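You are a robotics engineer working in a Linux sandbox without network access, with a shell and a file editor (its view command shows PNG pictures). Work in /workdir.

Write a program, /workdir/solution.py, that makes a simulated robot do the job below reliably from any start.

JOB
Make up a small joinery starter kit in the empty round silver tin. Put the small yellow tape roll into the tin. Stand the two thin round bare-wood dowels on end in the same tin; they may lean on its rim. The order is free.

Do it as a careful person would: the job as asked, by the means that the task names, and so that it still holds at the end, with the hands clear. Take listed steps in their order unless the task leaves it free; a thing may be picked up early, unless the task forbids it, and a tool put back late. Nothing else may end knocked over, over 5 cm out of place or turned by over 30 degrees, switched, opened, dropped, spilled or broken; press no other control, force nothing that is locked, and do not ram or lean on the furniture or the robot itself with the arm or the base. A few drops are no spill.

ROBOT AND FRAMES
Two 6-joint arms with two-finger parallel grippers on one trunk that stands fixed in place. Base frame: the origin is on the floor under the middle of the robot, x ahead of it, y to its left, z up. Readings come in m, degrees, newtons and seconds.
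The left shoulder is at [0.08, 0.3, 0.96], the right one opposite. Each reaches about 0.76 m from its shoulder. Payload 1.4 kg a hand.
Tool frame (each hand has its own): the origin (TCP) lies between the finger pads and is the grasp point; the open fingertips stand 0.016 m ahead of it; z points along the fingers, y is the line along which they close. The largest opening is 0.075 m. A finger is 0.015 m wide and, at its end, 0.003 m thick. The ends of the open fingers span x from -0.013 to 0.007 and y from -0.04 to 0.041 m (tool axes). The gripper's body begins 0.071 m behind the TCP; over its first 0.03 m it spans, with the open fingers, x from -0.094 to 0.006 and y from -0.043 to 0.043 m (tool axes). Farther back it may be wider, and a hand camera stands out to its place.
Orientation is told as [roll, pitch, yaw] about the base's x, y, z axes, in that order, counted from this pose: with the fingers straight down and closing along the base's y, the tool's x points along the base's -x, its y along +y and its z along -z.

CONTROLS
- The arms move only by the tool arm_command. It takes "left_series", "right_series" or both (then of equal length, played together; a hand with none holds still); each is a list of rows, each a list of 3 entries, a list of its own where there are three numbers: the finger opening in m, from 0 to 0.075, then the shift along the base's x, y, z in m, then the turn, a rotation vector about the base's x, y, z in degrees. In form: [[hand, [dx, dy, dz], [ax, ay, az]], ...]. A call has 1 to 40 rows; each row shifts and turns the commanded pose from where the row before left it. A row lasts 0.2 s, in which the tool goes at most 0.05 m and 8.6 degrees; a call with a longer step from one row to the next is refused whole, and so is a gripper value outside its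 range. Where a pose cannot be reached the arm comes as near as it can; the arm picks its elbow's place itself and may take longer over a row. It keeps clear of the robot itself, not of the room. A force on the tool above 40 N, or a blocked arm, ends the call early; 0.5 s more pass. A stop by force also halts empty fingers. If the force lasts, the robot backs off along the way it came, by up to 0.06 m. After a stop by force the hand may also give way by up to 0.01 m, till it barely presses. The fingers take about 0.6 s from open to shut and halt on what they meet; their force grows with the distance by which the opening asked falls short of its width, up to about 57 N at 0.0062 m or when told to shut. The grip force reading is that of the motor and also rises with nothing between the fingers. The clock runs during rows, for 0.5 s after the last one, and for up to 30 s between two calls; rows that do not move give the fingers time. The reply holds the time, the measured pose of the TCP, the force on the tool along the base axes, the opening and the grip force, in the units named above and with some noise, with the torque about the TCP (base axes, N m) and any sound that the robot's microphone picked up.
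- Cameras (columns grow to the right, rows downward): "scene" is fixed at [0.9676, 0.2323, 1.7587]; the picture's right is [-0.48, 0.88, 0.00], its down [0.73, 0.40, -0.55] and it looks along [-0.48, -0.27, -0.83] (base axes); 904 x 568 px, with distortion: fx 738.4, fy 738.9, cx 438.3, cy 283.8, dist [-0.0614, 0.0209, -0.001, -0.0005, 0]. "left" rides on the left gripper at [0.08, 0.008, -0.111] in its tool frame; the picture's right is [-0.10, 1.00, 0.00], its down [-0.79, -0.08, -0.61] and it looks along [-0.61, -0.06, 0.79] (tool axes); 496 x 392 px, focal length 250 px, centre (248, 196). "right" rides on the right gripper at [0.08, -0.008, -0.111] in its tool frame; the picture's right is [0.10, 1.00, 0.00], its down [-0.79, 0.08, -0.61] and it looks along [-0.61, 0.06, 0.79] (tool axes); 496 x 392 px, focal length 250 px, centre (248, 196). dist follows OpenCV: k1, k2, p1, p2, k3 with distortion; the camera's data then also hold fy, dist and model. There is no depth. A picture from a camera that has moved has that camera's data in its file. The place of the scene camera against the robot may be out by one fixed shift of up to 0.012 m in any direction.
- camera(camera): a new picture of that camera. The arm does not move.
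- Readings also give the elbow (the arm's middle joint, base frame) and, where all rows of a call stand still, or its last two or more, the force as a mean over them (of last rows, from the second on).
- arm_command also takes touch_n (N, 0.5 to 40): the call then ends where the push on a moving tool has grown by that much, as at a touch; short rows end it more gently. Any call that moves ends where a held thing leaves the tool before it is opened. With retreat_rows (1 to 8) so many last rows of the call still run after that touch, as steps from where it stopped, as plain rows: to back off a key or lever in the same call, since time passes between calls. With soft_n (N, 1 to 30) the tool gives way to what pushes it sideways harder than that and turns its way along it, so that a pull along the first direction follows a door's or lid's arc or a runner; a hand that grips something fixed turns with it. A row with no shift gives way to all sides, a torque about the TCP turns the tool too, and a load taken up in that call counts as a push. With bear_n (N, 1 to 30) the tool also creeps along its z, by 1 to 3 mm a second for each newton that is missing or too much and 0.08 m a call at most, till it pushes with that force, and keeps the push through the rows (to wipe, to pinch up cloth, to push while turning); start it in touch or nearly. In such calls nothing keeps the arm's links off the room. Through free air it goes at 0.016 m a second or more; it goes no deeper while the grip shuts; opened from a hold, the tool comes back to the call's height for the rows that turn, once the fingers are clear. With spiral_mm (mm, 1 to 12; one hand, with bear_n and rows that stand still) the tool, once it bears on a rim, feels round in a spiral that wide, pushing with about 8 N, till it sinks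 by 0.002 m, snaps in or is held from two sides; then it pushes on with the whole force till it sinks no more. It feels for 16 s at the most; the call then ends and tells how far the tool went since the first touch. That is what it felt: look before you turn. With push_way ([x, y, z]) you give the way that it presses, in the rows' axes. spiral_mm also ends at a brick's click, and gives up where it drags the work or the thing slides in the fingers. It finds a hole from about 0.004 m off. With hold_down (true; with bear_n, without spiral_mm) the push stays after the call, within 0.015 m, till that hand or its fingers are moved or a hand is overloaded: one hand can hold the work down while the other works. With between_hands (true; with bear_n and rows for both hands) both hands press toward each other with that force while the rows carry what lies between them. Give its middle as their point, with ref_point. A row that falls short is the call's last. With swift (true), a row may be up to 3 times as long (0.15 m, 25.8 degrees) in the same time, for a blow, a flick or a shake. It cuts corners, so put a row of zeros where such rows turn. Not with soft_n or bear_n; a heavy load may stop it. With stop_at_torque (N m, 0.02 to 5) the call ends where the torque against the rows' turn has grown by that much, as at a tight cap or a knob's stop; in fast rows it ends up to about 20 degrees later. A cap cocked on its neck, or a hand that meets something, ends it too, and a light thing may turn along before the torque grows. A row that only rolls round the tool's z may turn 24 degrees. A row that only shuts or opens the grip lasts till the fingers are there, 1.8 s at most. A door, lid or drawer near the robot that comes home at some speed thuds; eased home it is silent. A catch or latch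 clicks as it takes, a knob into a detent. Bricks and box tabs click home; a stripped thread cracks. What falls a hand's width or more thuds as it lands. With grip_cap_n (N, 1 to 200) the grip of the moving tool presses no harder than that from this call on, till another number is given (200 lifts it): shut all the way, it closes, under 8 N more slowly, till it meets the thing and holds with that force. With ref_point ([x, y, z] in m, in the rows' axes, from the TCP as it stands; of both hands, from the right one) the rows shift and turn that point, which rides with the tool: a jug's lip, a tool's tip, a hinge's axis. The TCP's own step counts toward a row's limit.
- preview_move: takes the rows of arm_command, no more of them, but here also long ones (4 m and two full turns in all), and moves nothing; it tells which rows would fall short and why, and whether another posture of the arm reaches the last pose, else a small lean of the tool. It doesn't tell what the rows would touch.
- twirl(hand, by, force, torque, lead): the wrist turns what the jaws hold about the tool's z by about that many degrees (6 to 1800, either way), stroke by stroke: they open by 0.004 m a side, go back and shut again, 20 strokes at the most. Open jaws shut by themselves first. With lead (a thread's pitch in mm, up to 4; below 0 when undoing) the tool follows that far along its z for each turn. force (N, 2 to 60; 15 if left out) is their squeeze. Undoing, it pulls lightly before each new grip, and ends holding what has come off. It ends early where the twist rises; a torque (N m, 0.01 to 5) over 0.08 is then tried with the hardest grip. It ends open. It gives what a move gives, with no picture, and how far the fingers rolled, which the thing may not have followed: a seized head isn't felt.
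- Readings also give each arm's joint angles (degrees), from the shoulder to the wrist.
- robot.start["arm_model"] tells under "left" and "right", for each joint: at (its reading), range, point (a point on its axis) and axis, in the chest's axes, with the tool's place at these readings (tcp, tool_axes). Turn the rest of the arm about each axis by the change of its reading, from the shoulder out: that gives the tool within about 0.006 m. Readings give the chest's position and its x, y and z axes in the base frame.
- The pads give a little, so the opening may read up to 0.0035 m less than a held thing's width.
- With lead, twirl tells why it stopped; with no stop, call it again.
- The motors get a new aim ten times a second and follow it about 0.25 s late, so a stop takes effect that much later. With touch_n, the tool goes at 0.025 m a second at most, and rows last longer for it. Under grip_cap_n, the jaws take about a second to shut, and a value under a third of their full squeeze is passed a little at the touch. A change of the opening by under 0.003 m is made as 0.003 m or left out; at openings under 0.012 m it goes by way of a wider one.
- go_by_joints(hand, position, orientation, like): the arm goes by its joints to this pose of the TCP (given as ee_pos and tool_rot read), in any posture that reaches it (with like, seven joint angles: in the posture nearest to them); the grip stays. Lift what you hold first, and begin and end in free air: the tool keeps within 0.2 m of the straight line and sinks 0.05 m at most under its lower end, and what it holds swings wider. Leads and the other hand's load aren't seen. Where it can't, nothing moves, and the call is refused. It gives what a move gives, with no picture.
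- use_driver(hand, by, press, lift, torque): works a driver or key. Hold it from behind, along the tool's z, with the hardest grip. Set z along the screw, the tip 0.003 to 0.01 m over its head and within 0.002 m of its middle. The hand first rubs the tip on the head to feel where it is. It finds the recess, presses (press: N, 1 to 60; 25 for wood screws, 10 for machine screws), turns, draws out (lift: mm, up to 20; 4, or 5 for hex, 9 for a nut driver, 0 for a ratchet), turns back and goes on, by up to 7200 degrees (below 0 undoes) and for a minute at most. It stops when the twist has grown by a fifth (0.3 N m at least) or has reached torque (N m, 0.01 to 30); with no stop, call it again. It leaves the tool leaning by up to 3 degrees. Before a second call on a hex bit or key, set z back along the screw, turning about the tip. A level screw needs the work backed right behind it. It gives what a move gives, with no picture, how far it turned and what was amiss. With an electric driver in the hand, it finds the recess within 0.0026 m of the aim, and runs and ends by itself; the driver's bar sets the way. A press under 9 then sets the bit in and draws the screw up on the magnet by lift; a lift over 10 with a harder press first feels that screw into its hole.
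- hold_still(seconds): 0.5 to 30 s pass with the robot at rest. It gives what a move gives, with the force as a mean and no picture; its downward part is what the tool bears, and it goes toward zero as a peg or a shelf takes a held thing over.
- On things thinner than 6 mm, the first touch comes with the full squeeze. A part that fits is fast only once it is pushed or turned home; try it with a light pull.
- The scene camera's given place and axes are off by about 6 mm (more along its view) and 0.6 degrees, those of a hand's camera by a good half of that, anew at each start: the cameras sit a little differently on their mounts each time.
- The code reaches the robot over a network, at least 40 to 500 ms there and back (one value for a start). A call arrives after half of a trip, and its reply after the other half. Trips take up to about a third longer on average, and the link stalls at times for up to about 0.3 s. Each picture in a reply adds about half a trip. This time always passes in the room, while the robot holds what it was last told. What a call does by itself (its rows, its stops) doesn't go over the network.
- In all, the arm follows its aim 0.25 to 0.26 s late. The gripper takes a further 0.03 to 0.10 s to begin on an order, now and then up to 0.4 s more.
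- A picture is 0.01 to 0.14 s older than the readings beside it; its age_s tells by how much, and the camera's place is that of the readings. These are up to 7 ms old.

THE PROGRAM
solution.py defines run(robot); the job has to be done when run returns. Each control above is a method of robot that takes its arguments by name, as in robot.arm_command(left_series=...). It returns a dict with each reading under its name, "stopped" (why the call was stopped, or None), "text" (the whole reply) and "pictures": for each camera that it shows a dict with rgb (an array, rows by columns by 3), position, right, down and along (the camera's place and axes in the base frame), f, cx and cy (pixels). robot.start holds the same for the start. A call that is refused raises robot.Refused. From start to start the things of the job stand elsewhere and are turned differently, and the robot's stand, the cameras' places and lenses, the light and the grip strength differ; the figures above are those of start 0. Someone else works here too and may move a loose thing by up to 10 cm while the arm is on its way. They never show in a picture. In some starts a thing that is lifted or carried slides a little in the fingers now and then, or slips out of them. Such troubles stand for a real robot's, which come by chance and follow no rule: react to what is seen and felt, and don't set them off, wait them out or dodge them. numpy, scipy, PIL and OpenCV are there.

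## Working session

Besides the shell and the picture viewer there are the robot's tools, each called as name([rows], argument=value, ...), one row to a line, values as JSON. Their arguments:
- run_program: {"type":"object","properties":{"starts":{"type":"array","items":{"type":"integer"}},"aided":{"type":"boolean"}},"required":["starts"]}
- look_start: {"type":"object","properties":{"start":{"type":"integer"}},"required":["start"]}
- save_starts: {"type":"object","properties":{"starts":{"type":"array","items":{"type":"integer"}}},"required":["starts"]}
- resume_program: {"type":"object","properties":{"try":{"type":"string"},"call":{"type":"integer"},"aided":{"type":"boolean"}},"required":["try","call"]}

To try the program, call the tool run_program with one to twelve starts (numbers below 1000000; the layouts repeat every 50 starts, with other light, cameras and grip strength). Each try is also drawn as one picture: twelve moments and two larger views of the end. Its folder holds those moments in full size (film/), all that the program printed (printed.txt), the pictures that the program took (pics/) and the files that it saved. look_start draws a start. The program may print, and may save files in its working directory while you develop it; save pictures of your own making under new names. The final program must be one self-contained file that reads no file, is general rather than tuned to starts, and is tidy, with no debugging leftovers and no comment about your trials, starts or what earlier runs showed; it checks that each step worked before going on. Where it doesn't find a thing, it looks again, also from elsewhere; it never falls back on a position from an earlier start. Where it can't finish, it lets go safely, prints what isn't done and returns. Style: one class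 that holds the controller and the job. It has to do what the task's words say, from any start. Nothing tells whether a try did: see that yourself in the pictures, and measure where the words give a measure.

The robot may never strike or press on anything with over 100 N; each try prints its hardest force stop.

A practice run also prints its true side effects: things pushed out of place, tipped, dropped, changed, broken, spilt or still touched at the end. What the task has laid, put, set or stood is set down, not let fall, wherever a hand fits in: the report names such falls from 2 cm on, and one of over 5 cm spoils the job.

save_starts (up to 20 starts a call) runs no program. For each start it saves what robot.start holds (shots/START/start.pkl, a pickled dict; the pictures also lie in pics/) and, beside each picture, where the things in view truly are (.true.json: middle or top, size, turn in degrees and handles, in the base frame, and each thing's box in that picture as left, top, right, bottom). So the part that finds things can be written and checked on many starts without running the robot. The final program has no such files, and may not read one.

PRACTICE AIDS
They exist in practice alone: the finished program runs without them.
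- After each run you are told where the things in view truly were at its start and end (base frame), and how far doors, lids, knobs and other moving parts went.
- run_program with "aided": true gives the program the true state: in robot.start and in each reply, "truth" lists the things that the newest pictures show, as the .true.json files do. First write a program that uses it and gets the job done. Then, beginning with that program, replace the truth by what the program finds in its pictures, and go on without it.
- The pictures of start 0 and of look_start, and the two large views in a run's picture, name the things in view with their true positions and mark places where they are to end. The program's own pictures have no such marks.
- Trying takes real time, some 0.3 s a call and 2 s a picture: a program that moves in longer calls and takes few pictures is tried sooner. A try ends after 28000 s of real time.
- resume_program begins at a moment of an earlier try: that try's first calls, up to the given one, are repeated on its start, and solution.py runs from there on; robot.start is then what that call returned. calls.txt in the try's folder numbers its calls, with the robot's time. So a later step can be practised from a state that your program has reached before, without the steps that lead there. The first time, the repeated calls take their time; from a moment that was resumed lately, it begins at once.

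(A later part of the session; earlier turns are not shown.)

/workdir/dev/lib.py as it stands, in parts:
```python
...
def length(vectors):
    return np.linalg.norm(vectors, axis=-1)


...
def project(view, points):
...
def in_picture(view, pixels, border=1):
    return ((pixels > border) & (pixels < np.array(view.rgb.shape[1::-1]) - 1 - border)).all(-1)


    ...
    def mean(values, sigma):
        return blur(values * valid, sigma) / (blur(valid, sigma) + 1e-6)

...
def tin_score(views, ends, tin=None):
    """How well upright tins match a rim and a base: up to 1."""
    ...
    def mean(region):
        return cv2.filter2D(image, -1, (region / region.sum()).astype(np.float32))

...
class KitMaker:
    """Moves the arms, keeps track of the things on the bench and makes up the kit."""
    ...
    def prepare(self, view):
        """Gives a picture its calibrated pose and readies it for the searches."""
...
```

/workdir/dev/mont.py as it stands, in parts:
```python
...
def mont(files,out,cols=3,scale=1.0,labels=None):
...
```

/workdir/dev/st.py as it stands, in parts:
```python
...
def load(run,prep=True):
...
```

```bash
cd /workdir/dev; cat parts/60_class.py
```

```text
# ---------------------------------------------------------------- the controller and the job

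WIDE = 0.075
PARKED = {'left': np.array([65.0, -20.0, 20.0, 60.0, 0.0, 0.0]),
          'right': np.array([-65.0, -20.0, 20.0, 60.0, 0.0, 0.0])}
USUAL_LAG = np.array([0.25, 0.7, 0.7, 0.5, 0.35, 0.35])
DETOUR = 8.0
OTHER = {'left': 'right', 'right': 'left'}


class KitMaker:
    """Moves the arms, keeps track of the things on the bench and makes up the kit."""

    def __init__(self, robot):
        self.robot, self.reading = robot, robot.start
        self.rng = np.random.default_rng(1)
        self.given = {}
        for side in SIDES:
            arm = self.given[side] = build_arm(robot.start['arm_model'][side], robot.start['chest position'])
            camera, (place, axes) = make_view(side, robot.start['pictures'][side]), self.read_pose(side)
            arm.mount = (axes.T @ (camera.place - place), axes.T @ camera.axes)
        self.arms, self.scene, self.bench, self.edge = self.given, None, BENCH_HEIGHT, None
        self.clutter = ALL_CLUTTER
        self.aim = {side: self.read_pose(side) for side in SIDES}
        self.lags = {side: np.array([-USUAL_LAG, USUAL_LAG]) for side in SIDES}
        self.opening = dict.fromkeys(SIDES, WIDE)
        self.load = dict.fromkeys(SIDES, np.zeros((0, 4)))
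        self.tin, self.tape_inside, self.standing = None, None, []
        self.loose = {'tape': [], 'dowel': []}

    # ------------------------------------------------------------ moving

    def read_pose(self, side):
        turned = Rotation.from_euler('xyz', self.reading[side + '_tool_rot'], degrees=True)
        return np.array(self.reading[side + '_ee_pos']), turned.as_matrix() @ TOOL_DOWN

    def read_joints(self, side):
        return inverse(self.given[side], *self.read_pose(side))[0]

    def joints(self, side):
        read = self.read_joints(side)
        return read + joint_error(self.arms[side], read)

    def pose(self, side):
        return forward(self.arms[side], self.joints(side))[:2]

    def command(self, side, rows, **options):
        """Plays rows of shift and turn and keeps track of the commanded pose; False if the arm was stopped."""
        for first in range(0, len(rows), 40):
            part = np.round(rows[first:first + 40], 6)
            series = [[self.opening[side], row[:3].tolist(), row[3:].tolist()] for row in part]
            self.reading = self.robot.arm_command(**{side + '_series': series}, **options)
            if self.reading['stopped'] or any('out of reach' in key for key in self.reading):
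                self.aim[side] = self.read_pose(side)
                return False
            for row in part:
                self.aim[side] = self.aim[side][0] + row[:3], turn(row[3:]) @ self.aim[side][1]
        return True

    def follow(self, side, path, pace=1.0, free=True, **options):
        """Goes along true joint angles that begin where the arm is.

        Friction holds each joint back, so its command leads by the lag that it last showed in that direction.
        """
        def steps(joints):
            place, axes, _ = forward(self.given[side], joints)
            return np.hstack([np.diff(place, axis=0), turn_between(axes[:-1], axes[1:])])

        def spaced(joints, pace):
            fine = steps(joints)
            effort = np.maximum(length(fine[:, :3]) / 0.035, length(fine[:, 3:]) / 6) / pace
            effort = np.append(0, np.cumsum(effort + 1e-6))
            marks = np.linspace(0, 1, int(1.5 * effort[-1]) + 3)
            return np.stack([np.interp(marks * marks * (3 - 2 * marks), effort / effort[-1], q) for q in joints.T], -1)

        path = spaced(path - joint_error(self.arms[side], path - joint_error(self.arms[side], path)), pace)
        lags, before = self.lags[side], self.read_joints(side)
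        trend = np.array([path[min(k + 1, len(path) - 1)] - path[max(k - 3, 0)] for k in range(1, len(path))])
        lead = lags.mean(0) + (lags[1] - lags[0]) / 2 * np.clip(trend / 0.05, -1, 1)
        aims = np.vstack([inverse(self.given[side], *self.aim[side])[0], path[1:] + lead])
        rows = [row / count for row in steps(aims)
                for count in [int(max(length(row[:3]) / 0.048, length(row[3:]) / 8.3)) + 1] for _ in range(count)]
        done = self.command(side, np.array(rows), **options)
        if done and free and pace <= 0.5:
            lag, moved = aims[-1] - self.read_joints(side), self.read_joints(side) - before
            for k in np.flatnonzero((abs(moved) > 0.6) & (moved * trend[-1] > 0) & (abs(trend[-1]) > 0.05)):
                lags[int(moved[k] > 0), k] += 0.6 * (np.clip(lag[k], -1.8, 1.8) - lags[int(moved[k] > 0), k])
        return done

    def slide(self, side, place, axes=None, pace=0.4, **options):
        """Goes straight to a pose, as far as the joints allow."""
        here, facing = self.pose(side)
        share = np.linspace(0, 1, 13)[:, None]
        spin = np.zeros(3) if axes is None else turn_between(facing, axes)
        path, room = inverse(self.arms[side], here + share * (place - here), turn(share * spin) @ facing)
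        path = path[np.cumprod(room >= min(room[0], 0.0)) > 0]
        return len(path) > 1 and self.follow(side, path, pace, **options)

    def settle(self, side, place, axes, within=0.001):
        """Goes to a pose nearby and makes up for the arm's lag."""
        for _ in range(5):
            here, facing = self.pose(side)
            if length(place - here) < within and length(turn_between(facing, axes)) < 1.0:
                break
            if not self.slide(side, place, axes):
                return False
        return True

    def grip(self, side, opening):
        """Sets the fingers and gives the opening that they come to."""
        self.opening[side] = float(np.clip(opening, 0.0, WIDE))
        self.command(side, np.zeros((3, 6)))
        return self.reading[side + '_opening']

    def world(self, side=None, without=()):
        """What an arm has to keep clear of, but for the things given; with its side, the other arm too."""
        def others(things):
            return [ends for ends in things if ends is not None and not any(ends is one for one in without)]

        drums = ([(ends[1], TIN_RADIUS) for ends in others([self.tin])]
                 + [(ends[1], TAPE_RADIUS) for ends in others(self.loose['tape'])])
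        rods = [(*ends, DOWEL_RADIUS) for ends in others(self.loose['dowel'] + self.standing)]
        if side:
            other = OTHER[side]
            rods += arm_rods(self.arms[other], self.joints(other))
            if len(self.load[other]):
                points = carry(self.load[other][:, :3], *self.pose(other))
                rods.append((points[0], points[length(points - points[0]).argmax()], 0.02))
        return Record(bench=self.bench, clutter=self.clutter, drums=drums, rods=rods)

    def riding(self, side):
        return np.vstack([hand_balls(self.reading[side + '_opening']), self.load[side]])

    def travel(self, side, joints):
        """Goes to a posture by a clear way; False if there is none or the arm was stopped."""
        path = plan_path(self.world(side), self.arms[side], self.joints(side), joints, self.riding(side), self.rng)
        return path is not None and self.follow(side, path, 0.7 if len(self.load[side]) else 1.0)

    def park(self, side):
        if abs(self.joints(side) - PARKED[side]).max() > 5:
            self.travel(side, PARKED[side])

    # ------------------------------------------------------------ calibrating

    def picture(self, camera):
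        view = make_view(camera, self.robot.camera(camera=camera)['pictures'][camera])
        view.read = {side: self.read_joints(side) for side in SIDES}
        if camera in SIDES:
            offset, tilt = self.given[camera].mount
            axes = view.axes @ tilt.T
            view.read[camera] = inverse(self.given[camera], view.place - axes @ offset, axes)[0]
        view.opening = {side: self.reading[side + '_opening'] for side in SIDES}
        return view

    def prepare(self, view):
        """Gives a picture its calibrated pose and readies it for the searches."""
        parts = []
        view.place, view.axes = self.scene
        for side, arm in self.arms.items():
            joints = view.read[side] + joint_error(arm, view.read[side])
            parts += robot_parts(arm, joints, view.opening[side])
            if view.name == side:
                place, axes, _ = forward(arm, joints)
                view.place, view.axes = place + axes @ arm.mount[0], axes @ arm.mount[1]
        add_features(view, parts)
        return view

    def tour(self, side, scene, grain, count):
        """Pictures of the bench from widely different postures, each tied to the scene camera."""
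        arm, across = self.arms[side], 1 if side == 'left' else -1
        targets = self.rng.uniform([0.5, -0.15, self.bench], [0.72, 0.35, self.bench], (12000, 3)) * [1, across, 1]
        postures, _ = viewpoints(arm, targets, self.rng, (0.26, 0.42))
        postures = postures[clearance(self.world(side), arm, postures, self.riding(side)) > 0.01]
        chosen, views = [self.rng.integers(len(postures))], []
        while len(chosen) < count:
            apart = length((postures[:, None] - postures[chosen]) / postures.std(0)).min(-1)
            chosen.append(np.argsort(apart)[-1 - len(apart) // 20])
        while chosen:
            posture = postures[chosen.pop(np.argmin(abs(postures[chosen] - self.joints(side)).max(-1)))]
            if self.travel(side, posture):
                view = self.picture(side)
                view.tie = tie_to_scene(view, scene, grain, BENCH_HEIGHT)
                views.append(view)
        self.park(side)
        return views

    def calibrate(self):
        """Finds how arms and cameras truly lie to each other; gives the pictures taken for it."""
        for side in SIDES:
            place, axes = self.pose(side)
            self.slide(side, place + 0.06 * UP)
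            self.slide(side, np.array([0.3, place[1], self.bench + 0.17]), pace=0.8)
            self.park(side)
        scene, views = self.picture('scene'), []
        grain = grain_map(scene, BENCH_HEIGHT)[0]
        for side in SIDES:
            for count in (13, 6, 6):
                views += self.tour(side, scene, grain, count)
                if sum(view.name == side and view.tie is not None for view in views) >= 11:
                    break
        tied = [view for view in views if view.tie is not None]
        if min(sum(view.name == side for view in tied) for side in SIDES) < 4:
            raise RuntimeError('the cameras could not be calibrated')
        fit = solve_calibration(self.given, scene, tied)
        limit = max(0.0015, 2.5 * np.median([view.error for view in tied]))
        if any(view.error > limit for view in tied):
            fit = solve_calibration(self.given, scene, [view for view in tied if view.error <= limit])
        self.arms, self.scene, self.bench = fit.arms, fit.scene, fit.bench
        return [self.prepare(view) for view in [scene] + views]

    # ------------------------------------------------------------ looking

    def look(self, *cameras):
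        return [self.prepare(self.picture(camera)) for camera in cameras]

    def watch(self, side, target, count=1):
        """Pictures of a spot from different viewpoints of a hand's camera, high over all things."""
        arm, world, views = self.arms[side], self.world(side), []
        world.clutter = ALL_CLUTTER
        postures, lenses = viewpoints(arm, np.tile(target, (5000, 1)), self.rng, (0.2, 0.45))
        sight = unit(lenses - target)
        cost = (length(lenses - target) / 0.08 + np.degrees(np.arccos(sight[:, 2])) / 12
                + abs(postures - self.joints(side)).max(-1) / 100)
        line = target + sight[:, None] * np.linspace(0.03, 0.3, 10)[:, None]
        for start, end, radius in arm_rods(self.arms[OTHER[side]], self.joints(OTHER[side])):
            cost += 3 * shortfall(gap_to_rod(line, start, end).min(-1), radius + 0.02)
        cost[clearance(world, arm, postures, self.riding(side)) < 0.025] = np.inf
        for _ in range(count + 2):
            if len(views) == count or not np.isfinite(cost).any():
                break
            best = cost.argmin()
            cost += 4 * shortfall(length(sight - sight[best]), 0.8)
            if self.travel(side, postures[best]):
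                views += self.look(side)
        return views

    def find_tin(self, views):
        """Updates the tin's place, and that of what is in it; False if it is not in the pictures."""
        near = None if self.tin is None else fit_resting('tin', views, self.tin, 0.004)
        found = [near] if near and near.score > 0.55 else search('tin', views, self.bench)
        if not found:
            return False
        self.tin = found[0].ends
        return True

    def look_into_tin(self, views):
        """Updates where the roll lies in the tin and how the dowels stand there."""
        inside = resting('tape', *self.tin[0, :2], self.bench + TIN_FLOOR)
        tape = fit('tape', views, inside, 0.007 * np.eye(3)[:2], tin=self.tin[0])
        self.tape_inside = tape.ends if tape.found and length(tape.ends[0] - inside[0]) < 0.02 else None
        self.standing = [one.ends for one in search_standing(views, self.tin[0])[:2]]

    def survey(self):
        """Finds all things anew, and looks again from elsewhere while one is missing."""
        views = []
        for attempt in range(3):
            for side in SIDES:
                self.park(side)
            views += self.look('scene')
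            for side, across in zip(SIDES, (1, -1)):
                for y in (0.3, 0.15, 0.0):
                    offset = attempt * self.rng.uniform(-0.06, 0.06, 2)
                    views += self.watch(side, np.array([self.edge + 0.12 + offset[0], across * y + offset[1], self.bench]))
                self.park(side)
            if not self.find_tin(views):
                continue
            self.standing = []
            for kind in self.loose:
                things = [one.ends for one in search(kind, views, self.bench, self.tin[0])]
                self.loose[kind] = [ends for ends in things if length((ends.mean(0) - self.tin[0])[:2]) > TIN_RADIUS]
            self.loose['tape'], self.loose['dowel'] = self.loose['tape'][:1], self.loose['dowel'][:2]
            if self.loose['tape'] and len(self.loose['dowel']) == 2:
                self.tape_inside = None
                return
            nearer = min(SIDES, key=lambda side: length(self.tin[0] - self.arms[side].base))
            closer = self.watch(nearer, self.tin.mean(0), 2)
            self.park(nearer)
            views += closer
            self.look_into_tin(views)
            if (self.loose['tape'] or self.tape_inside is not None) and len(self.loose['dowel'] + self.standing) >= 2:
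                return

    # ------------------------------------------------------------ planning

    def footings(self):
        hole = self.tin[0] + TIN_FLOOR * UP if self.tape_inside is None else self.tape_inside[0]
        return dowel_footings(self.tin, hole, self.standing)

    def setter(self, side, kind, ends=None):
        """A function that gives the best pose for setting a thing into the tin from its ends in the hand."""
        arm = self.arms[side]
        if kind == 'tape':
            world = self.world(without=[ends, self.tin])
            return lambda held, near=None: tape_setting(world, arm, self.tin, held, near)
        world, footings = self.world(without=[ends]), self.footings()
        return lambda held, near=None: dowel_setting(world, arm, footings, held, near)

    def grasps(self, side, kind, ends, original):
        world = self.world(without=[original])
        return (tape_grasps if kind == 'tape' else dowel_grasps)(world, self.arms[side], ends)

    def plan(self, kind, ends):
        """The best way to take a thing: straight to the tin, or to a handier place on the bench first."""
        setters, known = {side: self.setter(side, kind, ends) for side in SIDES}, {}

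        def direct(lying):
            best = Record(cost=np.inf)
            for side in SIDES:
                for grasp in self.grasps(side, kind, lying, ends):
                    if grasp.cost >= best.cost:
                        break
                    if (side, grasp.key) not in known:
                        setting = setters[side](grasp.held)
                        known[side, grasp.key] = setting.cost if setting else np.inf
                    if grasp.cost + known[side, grasp.key] < best.cost:
                        best = Record(cost=grasp.cost + known[side, grasp.key], side=side, grasp=grasp, aside=None)
            return best

        best = direct(ends)
        for side in SIDES:
            for grasp in self.grasps(side, kind, ends, ends)[:1]:
                if grasp.cost + DETOUR >= best.cost:
                    continue
                for spot in self.spots(side, kind, grasp, ends)[:30]:
                    cost = grasp.cost + DETOUR + spot.cost + direct(carry(grasp.held, spot.place, spot.axes)).cost
                    if cost < best.cost:
                        best = Record(cost=cost, side=side, grasp=grasp, aside=spot)
        best.kind, best.ends = kind, ends
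        return best

    def spots(self, side, kind, grasp, ends):
        """Poses for laying a thing down on the free bench as it was taken."""
        spin = about(2, self.rng.uniform(-180, 180, 1500))
        middle = self.rng.uniform([self.edge + 0.04, -0.36, 0], [self.edge + 0.2, 0.36, 0], (1500, 3))
        axes = spin @ grasp.axes
        place = (middle - axes @ grasp.held.mean(0)) * [1, 1, 0] + grasp.place[2] * UP
        riding = thing_balls(kind, grasp.held)
        on_bench = carry(riding[:, :3], place, axes)[..., 0].min(-1) > self.edge + 0.02
        spots = ranked(self.world(without=[ends]), self.arms[side], place, axes, np.where(on_bench, 0.0, np.inf),
                       np.vstack([hand_balls(OPENING[kind]), riding]), 300)
        return sorted(spots, key=lambda spot: max(spot.cost, 1.0) + self.rng.uniform())

    # ------------------------------------------------------------ handling

    def hover(self, side, pose):
        self.park(OTHER[side])
        return self.travel(side, inverse(self.arms[side], *raised(pose, HOVER))[0])

    def holds(self, side):
        """Whether the fingers still have something between them."""
        if self.reading[side + '_opening'] < 0.004:
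            self.load[side] = np.zeros((0, 4))
        return len(self.load[side]) > 0

    def take(self, side, kind, ends, grasp):
        """Grips a thing, checking its place on the way down, and lifts it."""
        self.grip(side, OPENING[kind])
        if not self.hover(side, grasp):
            return False
        seen = ends
        for rise in (HOVER, 0.03):
            self.settle(side, *raised(grasp, rise), within=0.003)
            now = fit_resting(kind, self.look(side), seen, 0.003, self.tin[0])
            if not now.found or length(now.ends - seen).max() > 0.012:
                self.slide(side, *raised(grasp, HOVER))
                return False
            grasp, seen = moved_with(grasp, seen, now.ends), now.ends
        press = 0.003 if kind == 'dowel' else 0.0
        self.settle(side, *raised(grasp, 0.02))
        self.slide(side, grasp.place - press * UP, grasp.axes, pace=0.2)
        gripped = False
        if self.pose(side)[0][2] < grasp.place[2] + 0.006:
            gripped = abs(self.grip(side, 0.0) - WIDTH[kind]) < 0.4 * WIDTH[kind]
        if gripped:
            self.load[side] = thing_balls(kind, grasp.held)
            self.loose[kind] = [other for other in self.loose[kind] if other is not ends]
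        else:
            self.grip(side, OPENING[kind])
        self.slide(side, *raised(grasp, 0.03))
        self.slide(side, *raised(grasp, HOVER))
        return self.holds(side)

    def lay_down(self, side, kind, spot):
        """Sets what the hand holds on the bench and lets go."""
        if self.hover(side, spot) and self.holds(side):
            self.settle(side, *raised(spot, 0.02))
            self.slide(side, spot.place - 0.001 * UP, spot.axes, pace=0.2)
            self.grip(side, OPENING[kind])
            self.load[side] = np.zeros((0, 4))
            self.slide(side, *raised(spot, 0.03))
            self.slide(side, *raised(spot, HOVER))

    def find_in_hand(self, side, kind, held, views):
        """The ends of a held thing in the tool frame, where the pictures show it; else None."""
        place, axes = self.pose(side)
        fits = [fit(kind, views, carry(held, place, axes), axes.T * np.array([[0.004], [0.001], [0.004]]) * wide,
                    axes.T * np.array([[1.0], [4.0], [1.0]]) * wide, self.tin[0]) for wide in (1, 3)]
        best = max(fits, key=lambda one: one.score)
        return (best.ends - place) @ axes if best.found else None

    def deliver(self, side, kind, held):
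        """Brings a held thing over the tin, looks at both and sets it in; False if it did not."""
        other, near = OTHER[side], None
        for _ in range(6):
            setting = self.setter(side, kind)(held, near)
            if setting is None or not self.holds(side):
                return False
            if not self.hover(side, setting):
                continue
            place, near = self.pose(side)
            target = (carry(held, place, near).mean(0) + self.tin[0]) / 2
            views = self.watch(other, target, 2) + self.look('scene', side)
            if not self.holds(side) or not self.find_tin(views):
                continue
            seen = self.find_in_hand(side, kind, held, views)
            if seen is None:
                continue
            held, self.load[side] = seen, thing_balls(kind, seen)
            if kind == 'dowel' and self.tape_inside is not None:
                tape = fit_resting('tape', views, self.tape_inside, 0.004, self.tin[0])
                self.tape_inside = tape.ends if tape.found else self.tape_inside
            setting = self.setter(side, kind)(held, near)
            if setting is None:
                return False
            above = raised(setting, HOVER)
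            if length(above[0] - place) < 0.04 and length(turn_between(near, above[1])) < 20:
                if (self.set_tape if kind == 'tape' else self.set_dowel)(side, held, setting):
                    return True
        return False

    def come_down(self, side, setting):
        """Lowers the hand to a pose in stages, till it touches; gives the height by which it falls short."""
        for rise in (HOVER, 0.06, 0.03):
            self.settle(side, *raised(setting, rise), within=0.0015)
        self.slide(side, setting.place, setting.axes, pace=0.2)
        return self.pose(side)[0][2] - setting.place[2]

    def set_tape(self, side, held, setting):
        short = self.come_down(side, setting)
        done = short < 0.008
        if done:
            self.grip(side, self.reading[side + '_opening'] + 0.008)
            self.load[side] = np.zeros((0, 4))
        for rise in (0.03, 0.06, HOVER):
            self.slide(side, *raised(setting, rise))
        return done

    def set_dowel(self, side, held, setting):
        self.come_down(side, setting)
        seen = self.find_in_hand(side, 'dowel', held, self.look('scene', *SIDES))
        place, axes = self.pose(side)
        if seen is None or carry(seen, place, axes)[0, 2] > self.bench + TIN_FLOOR + 0.01:
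            for rise in (0.03, 0.06, HOVER):
                self.slide(side, *raised(setting, rise))
            return False
        self.grip(side, 0.025)
        self.load[side] = np.zeros((0, 4))
        self.slide(side, place - 0.04 * axes[:, 2])
        self.standing.append(carry(seen, place, axes))
        return True

    # ------------------------------------------------------------ the job

    def get_ready(self):
        views = self.calibrate()
        self.edge = find_edge(views, self.bench)
        self.survey()
        known = [(*ends, radius) for things, radius in
                 [([self.tin], TIN_RADIUS), (self.loose['tape'], TAPE_RADIUS), (self.loose['dowel'], DOWEL_RADIUS)]
                 for ends in things if ends is not None]
        self.clutter = find_clutter(views, self.bench, self.edge, known)

    def work(self):
        for _ in range(14):
            kind = 'tape' if self.loose['tape'] else 'dowel'
            plans = [self.plan(kind, ends) for ends in self.loose[kind]]
            plan = min(plans, key=lambda plan: plan.cost, default=None)
            if plan is None or not np.isfinite(plan.cost):
                return
            if self.take(plan.side, kind, plan.ends, plan.grasp):
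                if plan.aside:
                    self.lay_down(plan.side, kind, plan.aside)
                elif not self.deliver(plan.side, kind, plan.grasp.held) and self.holds(plan.side):
                    self.lay_down(plan.side, kind, plan.grasp)
            self.survey()
```

```bash
cd /workdir/dev; cat parts/30_calib.py; cat dev_run.py; cat st.py mont.py; cat dev_track.py; ls ../runs; ls ../runs/006_start7 ../runs/006_start7/snap
```

```text
# ---------------------------------------------------------------- cameras and calibration

MAP_CELL = 0.00125
MAP_X, MAP_Y = np.arange(0.28, 0.90, MAP_CELL), np.arange(-0.58, 0.58, MAP_CELL)


def make_view(name, picture):
    axes = Rotation.from_matrix(np.array([picture[k] for k in ('right', 'down', 'along')]).T)
    return Record(name=name, rgb=np.ascontiguousarray(picture['rgb']),
                  place=np.array(picture['position'], float), axes=axes.as_matrix(),
                  focal=np.array([picture['f'], picture.get('fy', picture['f'])], float),
                  centre=np.array([picture['cx'], picture['cy']]) - 0.5,
                  dist=np.array(picture.get('dist', np.zeros(5)), float))


def project(view, points):
    local = (points - view.place) @ view.axes
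    x, y = np.moveaxis(np.clip(local[..., :2] / np.maximum(local[..., 2:], 1e-3), -1.5, 1.5), -1, 0)
    if view.dist.any():
        k1, k2, p1, p2, k3 = view.dist
        r2 = x * x + y * y
        gain = 1 + r2 * (k1 + r2 * (k2 + r2 * k3))
        x, y = (x * gain + 2 * p1 * x * y + p2 * (r2 + 2 * x * x),
                y * gain + 2 * p2 * x * y + p1 * (r2 + 2 * y * y))
    return np.stack([x, y], -1) * view.focal + view.centre


def in_picture(view, pixels, border=1):
    return ((pixels > border) & (pixels < np.array(view.rgb.shape[1::-1]) - 1 - border)).all(-1)


def sample(image, pixels):
    """Image values at pixels of any array shape."""
    flat = pixels.reshape(-1, 2).astype(np.float32)
    padded = np.pad(flat, ((0, -len(flat) % 1024), (0, 0))).reshape(-1, 1024, 2)
    values = cv2.remap(image, padded, None, cv2.INTER_LINEAR, borderMode=cv2.BORDER_REPLICATE)
    return values.reshape((-1,) + image.shape[2:])[:len(flat)].reshape(pixels.shape[:-1] + image.shape[2:])


def meet_level(place, rays, height):
    return place + rays * ((height - place[..., 2]) / rays[..., 2])[..., None]


def map_points(height, stride=1):
    x, y = np.meshgrid(MAP_X[::stride], MAP_Y[::stride], indexing='ij')
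    return np.stack([x, y, np.full_like(x, height)], -1)


def blur(image, sigma):
    return cv2.GaussianBlur(image, (0, 0), sigma)


def grain_map(view, height):
    """The bench seen from straight above, reduced to its grain, and where that is valid."""
    points = map_points(height)
    pixels = project(view, points)
    rgb = sample(view.rgb, pixels).astype(np.float32)
    grey, away = rgb.mean(-1), points - view.place
    valid = in_picture(view, pixels) & (length(away[..., :2]) < -2.2 * away[..., 2])
    valid = cv2.erode((valid & (grey > 60) & (rgb[..., 2] < 250)).astype(np.float32), np.ones((5, 5)))

    def mean(values, sigma):
        return blur(values * valid, sigma) / (blur(valid, sigma) + 1e-6)

    grain = mean(np.log(grey + 8), 0.8) - mean(np.log(grey + 8), 5)
    return grain / np.sqrt(mean(grain ** 2, 12) + 1e-4) * valid, valid


def match_grain(view, reference, height, reach):
    """Bench points as a view has them, as the reference has them, and how sharply each is fixed."""
    grain, valid = grain_map(view, height)
    padded, half, found = np.pad(reference, reach), 14, []
    whole = cv2.blur(valid, (2 * half + 1,) * 2) > 0.9
    for i, j in np.argwhere(whole[half:-half:12, half:-half:12]) * 12 + half:
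        window = padded[i - half:i + half + 2 * reach + 1, j - half:j + half + 2 * reach + 1]
        fit = cv2.matchTemplate(window, grain[i - half:i + half + 1, j - half:j + half + 1],
                                cv2.TM_CCOEFF_NORMED)
        a, b = np.unravel_index(fit.argmax(), fit.shape)
        if fit[a, b] < 0.35 or not (0 < a < 2 * reach and 0 < b < 2 * reach):
            continue
        peak = fit[a - 1:a + 2, b - 1:b + 2].astype(float)
        mixed = (peak[0, 2] + peak[2, 0] - peak[0, 0] - peak[2, 2]) / 4
        sharp = np.array([[-np.diff(peak[:, 1], 2)[0], mixed], [mixed, -np.diff(peak[1], 2)[0]]])
        if np.linalg.eigvalsh(sharp)[0] > 1e-3:
            slope = np.array([peak[2, 1] - peak[0, 1], peak[1, 2] - peak[1, 0]]) / 2
            shift = np.clip(np.linalg.solve(sharp, slope), -1, 1) + [a - reach, b - reach]
            here = np.array([MAP_X[i], MAP_Y[j], height])
            found.append((here, here + np.append(shift * MAP_CELL, 0),
                          np.linalg.cholesky(sharp / np.trace(sharp)).T))
    return [np.array(column) for column in zip(*found)] if len(found) >= 20 else None


def tie_to_scene(view, scene, reference, height):
    """Pairs of rays, of a hand camera and of the scene camera, that meet on the bench; or None."""
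    trial = Record(**vars(view))
    for reach in (36, 8, 3):
        matches = match_grain(trial, reference, height, reach)
        if matches is None:
            return None
        if reach > 10:
            agree = cv2.estimateAffine2D(matches[0][:, :2] * 1e3, matches[1][:, :2] * 1e3,
                                         ransacReprojThreshold=4, maxIters=5000)[1].ravel() > 0
            matches = [column[agree] for column in matches]
        here, there, weight = matches
        rays = (here - trial.place) @ trial.axes

        def misfit(x):
            hits = meet_level(view.place + x[:3], rays @ (turn(x[3:]) @ view.axes).T, height)
            return np.concatenate([apply(weight, (hits - there)[:, :2]).ravel() / 0.0005, x[:3] / 0.02, x[3:] / 5])

        best = least_squares(misfit, np.zeros(6), loss='soft_l1', x_scale=[0.005] * 3 + [1] * 3)
        trial.place, trial.axes = view.place + best.x[:3], turn(best.x[3:]) @ view.axes
    good = np.flatnonzero(length(best.fun[:-6].reshape(-1, 2)) < 1.5)
    if len(good) < max(25, 0.6 * len(rays)):
        return None
    good = good[np.linspace(0, len(good) - 1, 60).astype(int)]
    return Record(rays=rays[good], scene_rays=(there[good] - scene.place) @ scene.axes, weight=weight[good])


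USUAL_FLEX = np.array([0.0, 1.4, 0.8, 1.4, 5.5, 4.0])
FINGER_TIPS = np.array([[0.0067, -0.039, 0.0137], [0.0067, 0.039, 0.0137]])


def find_finger_tips(views, mount):
    """Rays to the tips of the open fingers, which stand dark before the changing bench; or None."""
    grey = np.percentile([view.rgb.mean(-1) for view in views], 60, axis=0).astype(np.float32)
    camera = Record(**{**vars(views[0]), 'place': mount[0], 'axes': mount[1]})
    rays = []
    for u, v in project(camera, FINGER_TIPS).astype(int):
        window = cv2.resize(grey[v - 24:v + 32, u - 24:u + 24], None, fx=4, fy=4, interpolation=cv2.INTER_CUBIC)
        dark = window < (np.percentile(window[-40:], 10) + np.median(window[:60])) / 2
        labels = cv2.connectedComponents(dark.astype(np.uint8))[1]
        rows, columns = np.nonzero(labels == np.bincount(labels[-1], dark[-1]).argmax())
        if rows.min() < 2:
            return None
        tip = (np.array([columns[rows < rows.min() + 8].mean(), rows.min()]) + 0.5) / 4 - 0.5
        rays.append((tip + [u - 24, v - 24] - camera.centre) / camera.focal)
    return np.array(rays)


def solve_calibration(given, scene, views):
    """The true arms, scene camera and bench height that fit the ties, and each view's error.

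    An arm may be off in its joint zeros, its camera's mount and the place and tilt of its base,
    and its joints flex under the weight of the hand.
    """
    per_arm = [1.0, 1.0, 1.0, 3.0, 2.0, 3.0] + [0.004] * 3 + [0.3] * 3 + [0.008] * 3 + [0.4, 0.8]
    spread = np.array([0.008] * 3 + [0.5] * 3 + [0.02] + [0.1, 0.5, 0.5, 2.0, 2.0, 2.0] + per_arm * 2)
    data = {}
    for side in SIDES:
        own = [view for view in views if view.name == side]
        joints = np.array([view.read[side] for view in own])
        data[side] = Record(views=own, joints=joints, levers=levers(given[side], joints),
                            tips=find_finger_tips(own, given[side].mount),
                            **{key: np.array([getattr(view.tie, key) for view in own])
                               for key in ('rays', 'scene_rays', 'weight')})

    def unpack(x):
        x, arms = x * spread, {}
        for side, y in zip(SIDES, x[13:].reshape(2, -1)):
            arm = given[side]
            arms[side] = Record(**{**vars(arm), 'offset': y[:6], 'flex': USUAL_FLEX + x[7:13],
                                   'mount': (arm.mount[0] + y[6:9], turn(y[9:12]) @ arm.mount[1]),
                                   'base': arm.base + y[12:15], 'tilt': turn([y[15], y[16], 0.0])})
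        return Record(scene=(scene.place + x[:3], turn(x[3:6]) @ scene.axes), bench=BENCH_HEIGHT + x[6], arms=arms)

    def misses(fit, side):
        arm, seen = fit.arms[side], data[side]
        place, axes, _ = forward(arm, seen.joints + arm.offset + arm.flex * seen.levers)
        rays = seen.rays @ np.swapaxes(axes @ arm.mount[1], 1, 2)
        here = meet_level((place + axes @ arm.mount[0])[:, None], rays, fit.bench)
        there = meet_level(fit.scene[0], seen.scene_rays @ fit.scene[1].T, fit.bench)
        return apply(seen.weight, (here - there)[..., :2])

    def misfit(x):
        fit, parts = unpack(x), [x]
        for side in SIDES:
            parts.append(misses(fit, side).ravel() / 0.002)
            if data[side].tips is not None:
                tips = (FINGER_TIPS - fit.arms[side].mount[0]) @ fit.arms[side].mount[1]
                parts.append((tips[:, :2] / tips[:, 2:] - data[side].tips).ravel() / 0.0015)
        return np.concatenate(parts)

    result = unpack(least_squares(misfit, np.zeros(len(spread)), loss='soft_l1', f_scale=1.5).x)
    for side in SIDES:
        for view, miss in zip(data[side].views, misses(result, side)):
            view.error = np.sqrt((miss ** 2).mean())
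    return result




import pickle, time, os, traceback
np.set_printoptions(precision=3, suppress=True, linewidth=200)
def mm(a): return np.round(np.asarray(a) * 1e3, 1).tolist()
def brief(a):
    if isinstance(a, np.ndarray): return str(np.round(a, 3).tolist()).replace(' ', '') if a.size <= 9 else 'arr'
    if isinstance(a, Record): return 'R(' + ','.join(k + '=' + brief(v) for k, v in vars(a).items() if k in ('cost', 'side', 'key', 'fall', 'room', 'score', 'aside', 'grasp', 'name', 'held')) + ')'
    if isinstance(a, (list, tuple)): return '[' + ','.join(brief(x) for x in a) + ']'
    if isinstance(a, (float, np.floating)): return '%.4g' % a
    return str(a)
class Tap:
    def __init__(s, robot, log):
        s.robot, s.start, s.log, s.n, s.pics, s.truth = robot, robot.start, log, 0, 0, {}
    def __getattr__(s, name):
        def call(**k):
            r = getattr(s.robot, name)(**k); s.n += 1
            if name == 'camera':
                s.truth = r.get('truth'); s.log('  #%d pic %s' % (s.n, k['camera']), ' '.join('%s%s t%s' % (t['name'].split()[-1], t['centre'], t.get('tilt')) for t in (s.truth or []) if t['name'].split()[-1] in ('tape', 'tin', 'dowel')).replace(', ', ','))
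            else:
                side = 'left' if 'left_series' in k else 'right' if 'right_series' in k else k.get('hand', 'left')
                odd = {x: r[x] for x in r if not x.startswith(('left_', 'right_', 'chest')) and x not in ('text', 'time', 'truth', 'pictures', 'stopped') and 'allow a turn' not in x}
                s.log('  #%d t%.0f %s %d' % (s.n, r['time'], side[0], len(k.get(side + '_series', []))), r[side + '_ee_pos'], 'F', r[side + '_force'], 'op', r[side + '_opening'], r[side + '_grasp_force'], r['stopped'] or '', odd or '')
                if r['stopped'] or odd: s.log('! #%d' % s.n, r['stopped'] or '', odd or '')
            return r
        return call
def run(robot):
    f = open('trace.txt', 'w')
    def log(*a): print(*a, file=f, flush=True)
    tap = Tap(robot, log)
    k = KitMaker(tap)
    snaps = []
    def wrap(name, args=True):
        orig = getattr(KitMaker, name)
        def fn(*a, **kw):
            if name not in QUIET: log('>', name, '#%d' % tap.n, ' '.join(brief(x) for x in a if not (isinstance(x, list) and x and hasattr(x[0], 'rgb'))))
            if name in SNAP: snap(name, a)
            t = time.process_time(); r = orig(k, *a, **kw)
            if name == 'settle':
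                p, R = k.pose(a[0]); log('  settled', mm(p - a[1]), turn_between(a[2], R).round(1))
            elif name == 'look':
                for v in r: allviews.append((tap.n, v))
            elif name == 'survey':
                log('< survey #%d' % tap.n, 'tin', brief(k.tin[0]) if k.tin is not None else None, 'tape', [brief(e[0]) for e in k.loose['tape']], 'in', None if k.tape_inside is None else mm(k.tape_inside[0] - k.tin[0]), 'lying', [brief(e.mean(0)) for e in k.loose['dowel']], 'standing', [(mm(e[0] - k.tin[0]), round(np.degrees(np.arccos(unit(e[1] - e[0])[2])))) for e in k.standing], 'cpu %.0f' % (time.process_time() - t))
            elif name == 'calibrate': pass
            else: log('<', name, '#%d' % tap.n, brief(r), 'cpu %.1f' % (time.process_time() - t))
            return r
        setattr(k, name, fn)
    def snap(name, a):
        d = {x: v for x, v in vars(k).items() if not callable(v) and x != 'robot'}
        d['reading'] = {x: v for x, v in d['reading'].items() if x != 'pictures'}
        a = [[slim(v) for v in x] if isinstance(x, list) and x and hasattr(x[0], 'rgb') else x for x in a]
        os.makedirs('snap', exist_ok=True); pickle.dump((d, a, tap.truth), open('snap/%03d_%s.pkl' % (tap.n, name), 'wb'))
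    def slim(v): return Record(**{x: y for x, y in vars(v).items() if x not in ('light', 'red', 'yellow', 'warmth', 'wood', 'free')})
    allviews = []
    QUIET = ('settle', 'look'); SNAP = ('plan', 'find_in_hand', 'look_into_tin', 'find_tin', 'set_tape', 'set_dowel')
    for name in ('settle', 'look', 'survey', 'plan', 'take', 'lay_down', 'deliver', 'find_in_hand', 'find_tin', 'come_down', 'set_tape', 'set_dowel', 'look_into_tin', 'hover', 'grip'):
        if hasattr(KitMaker, name): wrap(name)
    g = globals()
    for name in ('search', 'search_standing', 'fit_resting'):
        def mk(name, orig):
            def fn(*a, **kw):
                depth[0] += 1; r = orig(*a, **kw); depth[0] -= 1
                if depth[0] == 0: log('   ', name, a[0] if isinstance(a[0], str) else '', [(brief(x.ends.mean(0)), round(float(x.score), 2)) for x in (r if isinstance(r, list) else [r])])
                return r
            return fn
        g.setdefault('_o_' + name, g[name]); g[name] = mk(name, g['_o_' + name])
    depth = [0]
    try:
        if RESUME:
            d, a, _ = pickle.load(open(RESUME, 'rb')); d.pop('reading'); k.__dict__.update(d); k.work()
        elif hasattr(k, 'make_kit'): k.make_kit()
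        else:
            k.get_ready(); k.work()
    except Exception:
        log(traceback.format_exc()); print(traceback.format_exc()[-400:])
    pickle.dump([(n, slim(v)) for n, v in allviews], open('views.pkl', 'wb'))
    print('cpu %.0f' % time.process_time(), 'in', k.tape_inside is not None, 'standing', len(k.standing))
RESUME = None
from lib import *
import pickle,time
from mont import mont
np.set_printoptions(precision=3,suppress=True,linewidth=170)
def load(run,prep=True):
    d,views=pickle.load(open(f'../runs/{run}/state.pkl','rb'))
    k=KitMaker.__new__(KitMaker);k.__dict__.update(d)
    for v in views:
        if not hasattr(v,'read'):
            v.read={s:(v.joints if v.name==s else PARKED[s]) for s in SIDES};v.opening=dict.fromkeys(SIDES,.075)
        if prep: k.prepare(v)
    return k,views
import sys,cv2,numpy as np
def mont(files,out,cols=3,scale=1.0,labels=None):
    ims=[]
    for i,f in enumerate(files):
        im=cv2.imread(f) if isinstance(f,str) else f
        im=cv2.resize(im,None,fx=scale,fy=scale,interpolation=cv2.INTER_AREA if scale<1 else cv2.INTER_CUBIC)
        lab=labels[i] if labels else (f[-32:] if isinstance(f,str) else str(i))
        cv2.putText(im,lab,(3,14),0,0.45,(0,0,0),3);cv2.putText(im,lab,(3,14),0,0.45,(0,255,255),1)
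        ims.append(im)
    h=max(i.shape[0] for i in ims);w=max(i.shape[1] for i in ims)
    rows=(len(ims)+cols-1)//cols
    M=np.zeros((rows*h,cols*w,3),np.uint8)
    for i,im in enumerate(ims):
        M[i//cols*h:i//cols*h+im.shape[0],i%cols*w:i%cols*w+im.shape[1]]=im
    cv2.imwrite(out,M)
if __name__=='__main__':
    mont(sys.argv[4:],sys.argv[1],int(sys.argv[2]),float(sys.argv[3]))


def run(robot):
    np.set_printoptions(precision=2,suppress=True,linewidth=200)
    k=KitMaker(robot);k.clutter=-ALL_CLUTTER;side='right';f=open('trace.txt','w')
    p,R=k.pose(side);k.slide(side,p+.15*UP)
    out=[];rng=np.random.default_rng(0);arm=k.arms[side]
    for n in range(8):
        r=[.4,.5,.6,.68][n%4]
        while 1:
            c=arm.base*[1,1,0]+r*heading(rng.uniform(-60,-20))+.95*UP;R=hand_axes(rng.uniform(-180,180),rng.uniform(-20,20),rng.uniform(-10,80))
            if min(inverse(arm,c+h*UP,R)[1] for h in(0,.095))>4: break
        k.travel(side,inverse(arm,c+.095*UP,R)[0]);print(r,'travel',(k.pose(side)[0]-c-.095*UP)*1e3,file=f);E=[]
        for d in(.095,.06,.03,.012,0,0,0,.03,.095):
            k.slide(side,c+d*UP,R,pace=.3);e=(k.pose(side)[0]-c-d*UP)*1e3;E.append(length(e));print(d,e.round(1),end=' ',file=f)
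        print('\n   ',k.lags[side].ravel(),file=f);out.append(E)
    print(np.median(out,0),np.max(out,0))
002_start4
003_start7
004_start12
004_start16
004_start4
004_start9
005_start0
005_start1
005_start16
005_start3
005_start6
006_start7
007_start0
007_start3
008_start0
008_start7
../runs/006_start7:
calls.txt
film
film.png
pics
printed.txt
snap
solution.py
trace.txt
views.pkl

../runs/006_start7/snap:
147_find_tin.pkl
147_plan.pkl
184_find_tin.pkl
184_plan.pkl
224_find_tin.pkl
224_plan.pkl
249_find_in_hand.pkl
249_find_tin.pkl
249_set_tape.pkl
285_find_tin.pkl
306_find_tin.pkl
327_find_tin.pkl
327_plan.pkl
349_find_tin.pkl
359_find_tin.pkl
369_find_tin.pkl
379_find_tin.pkl
389_find_tin.pkl
399_find_tin.pkl
432_find_tin.pkl
453_find_tin.pkl
474_find_tin.pkl
474_plan.pkl
508_find_tin.pkl
529_find_tin.pkl
550_find_tin.pkl
```

View /workdir/start0/pics/000_scene.png

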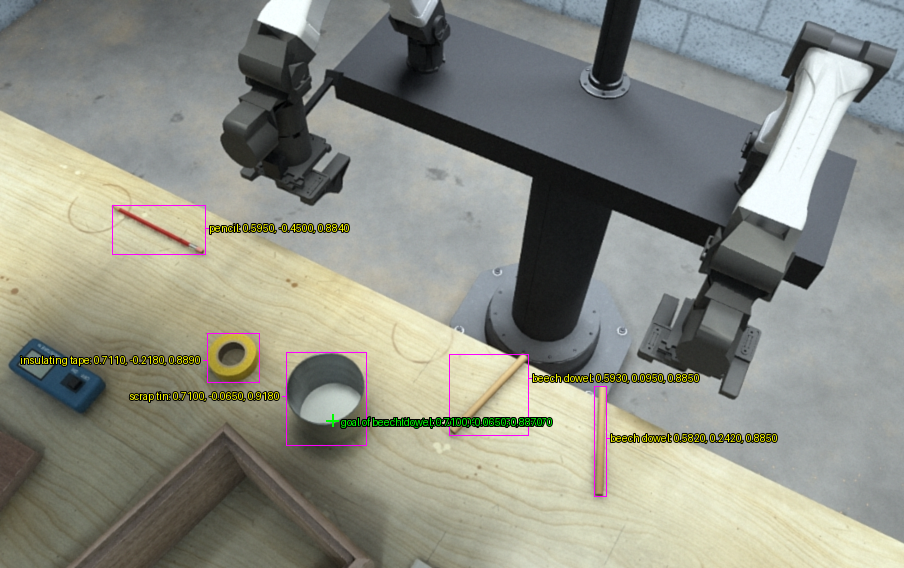

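```bash
cd /workdir/dev; cat > t10.py <<'E'
from st import *
d,a,tr=pickle.load(open('../runs/006_start7/snap/285_find_tin.pkl','rb'))
k=KitMaker.__new__(KitMaker);k.__dict__.update(d)
views=[k.prepare(v) for v in a[0]]
print(k.tin,tr)
ims=[]
for v in views:
    c=project(v,k.tin.mean(0)); 
    if not in_picture(v,c): continue
    r=0.085*v.focal[0]/length(v.place-k.tin.mean(0))
    M=np.array([[150/r,0,150-c[0]*150/r],[0,150/r,150-c[1]*150/r]])
    ims.append(cv2.warpAffine(v.rgb[...,::-1].copy(),M,(300,300),flags=cv2.INTER_CUBIC))
    print(v.name,tin_score([v],k.tin[None]))
mont(ims,'m.png',4)
E
OMP_NUM_THREADS=1 python t10.py
```

```text
[[ 0.477 -0.115  0.883]
 [ 0.477 -0.115  0.958]] [{'name': 'insulating tape', 'centre': [0.479, -0.11, 0.893], 'size': [0.062, 0.062, 0.019], 'yaw': -153.0, 'tilt': 0, 'foot_top_z': [0.884, 0.903]}, {'name': 'scrap tin', 'centre': [0.477, -0.112, 0.918], 'size': [0.092, 0.09, 0.075], 'yaw': -111.0, 'tilt': 0, 'foot_top_z': [0.88, 0.955]}, {'name': 'beech dowel', 'centre': [0.435, 0.143, 0.885], 'size': [0.14, 0.01, 0.01], 'yaw': -152.0, 'tilt': 0, 'foot_top_z': [0.88, 0.89]}, {'name': 'beech dowel', 'centre': [0.576, 0.069, 0.885], 'size': [0.14, 0.01, 0.01], 'yaw': 125.0, 'tilt': 0, 'foot_top_z': [0.88, 0.89]}, {'name': 'pencil', 'centre': [0.445, -0.45, 0.884], 'size': [0.172, 0.008, 0.008], 'yaw': -90.0, 'tilt': 0, 'foot_top_z': [0.88, 0.888]}]
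scene [0.219]
left [0.076]
left [0.564]
left [0.148]
right [-0.071]
right [0.225]
```

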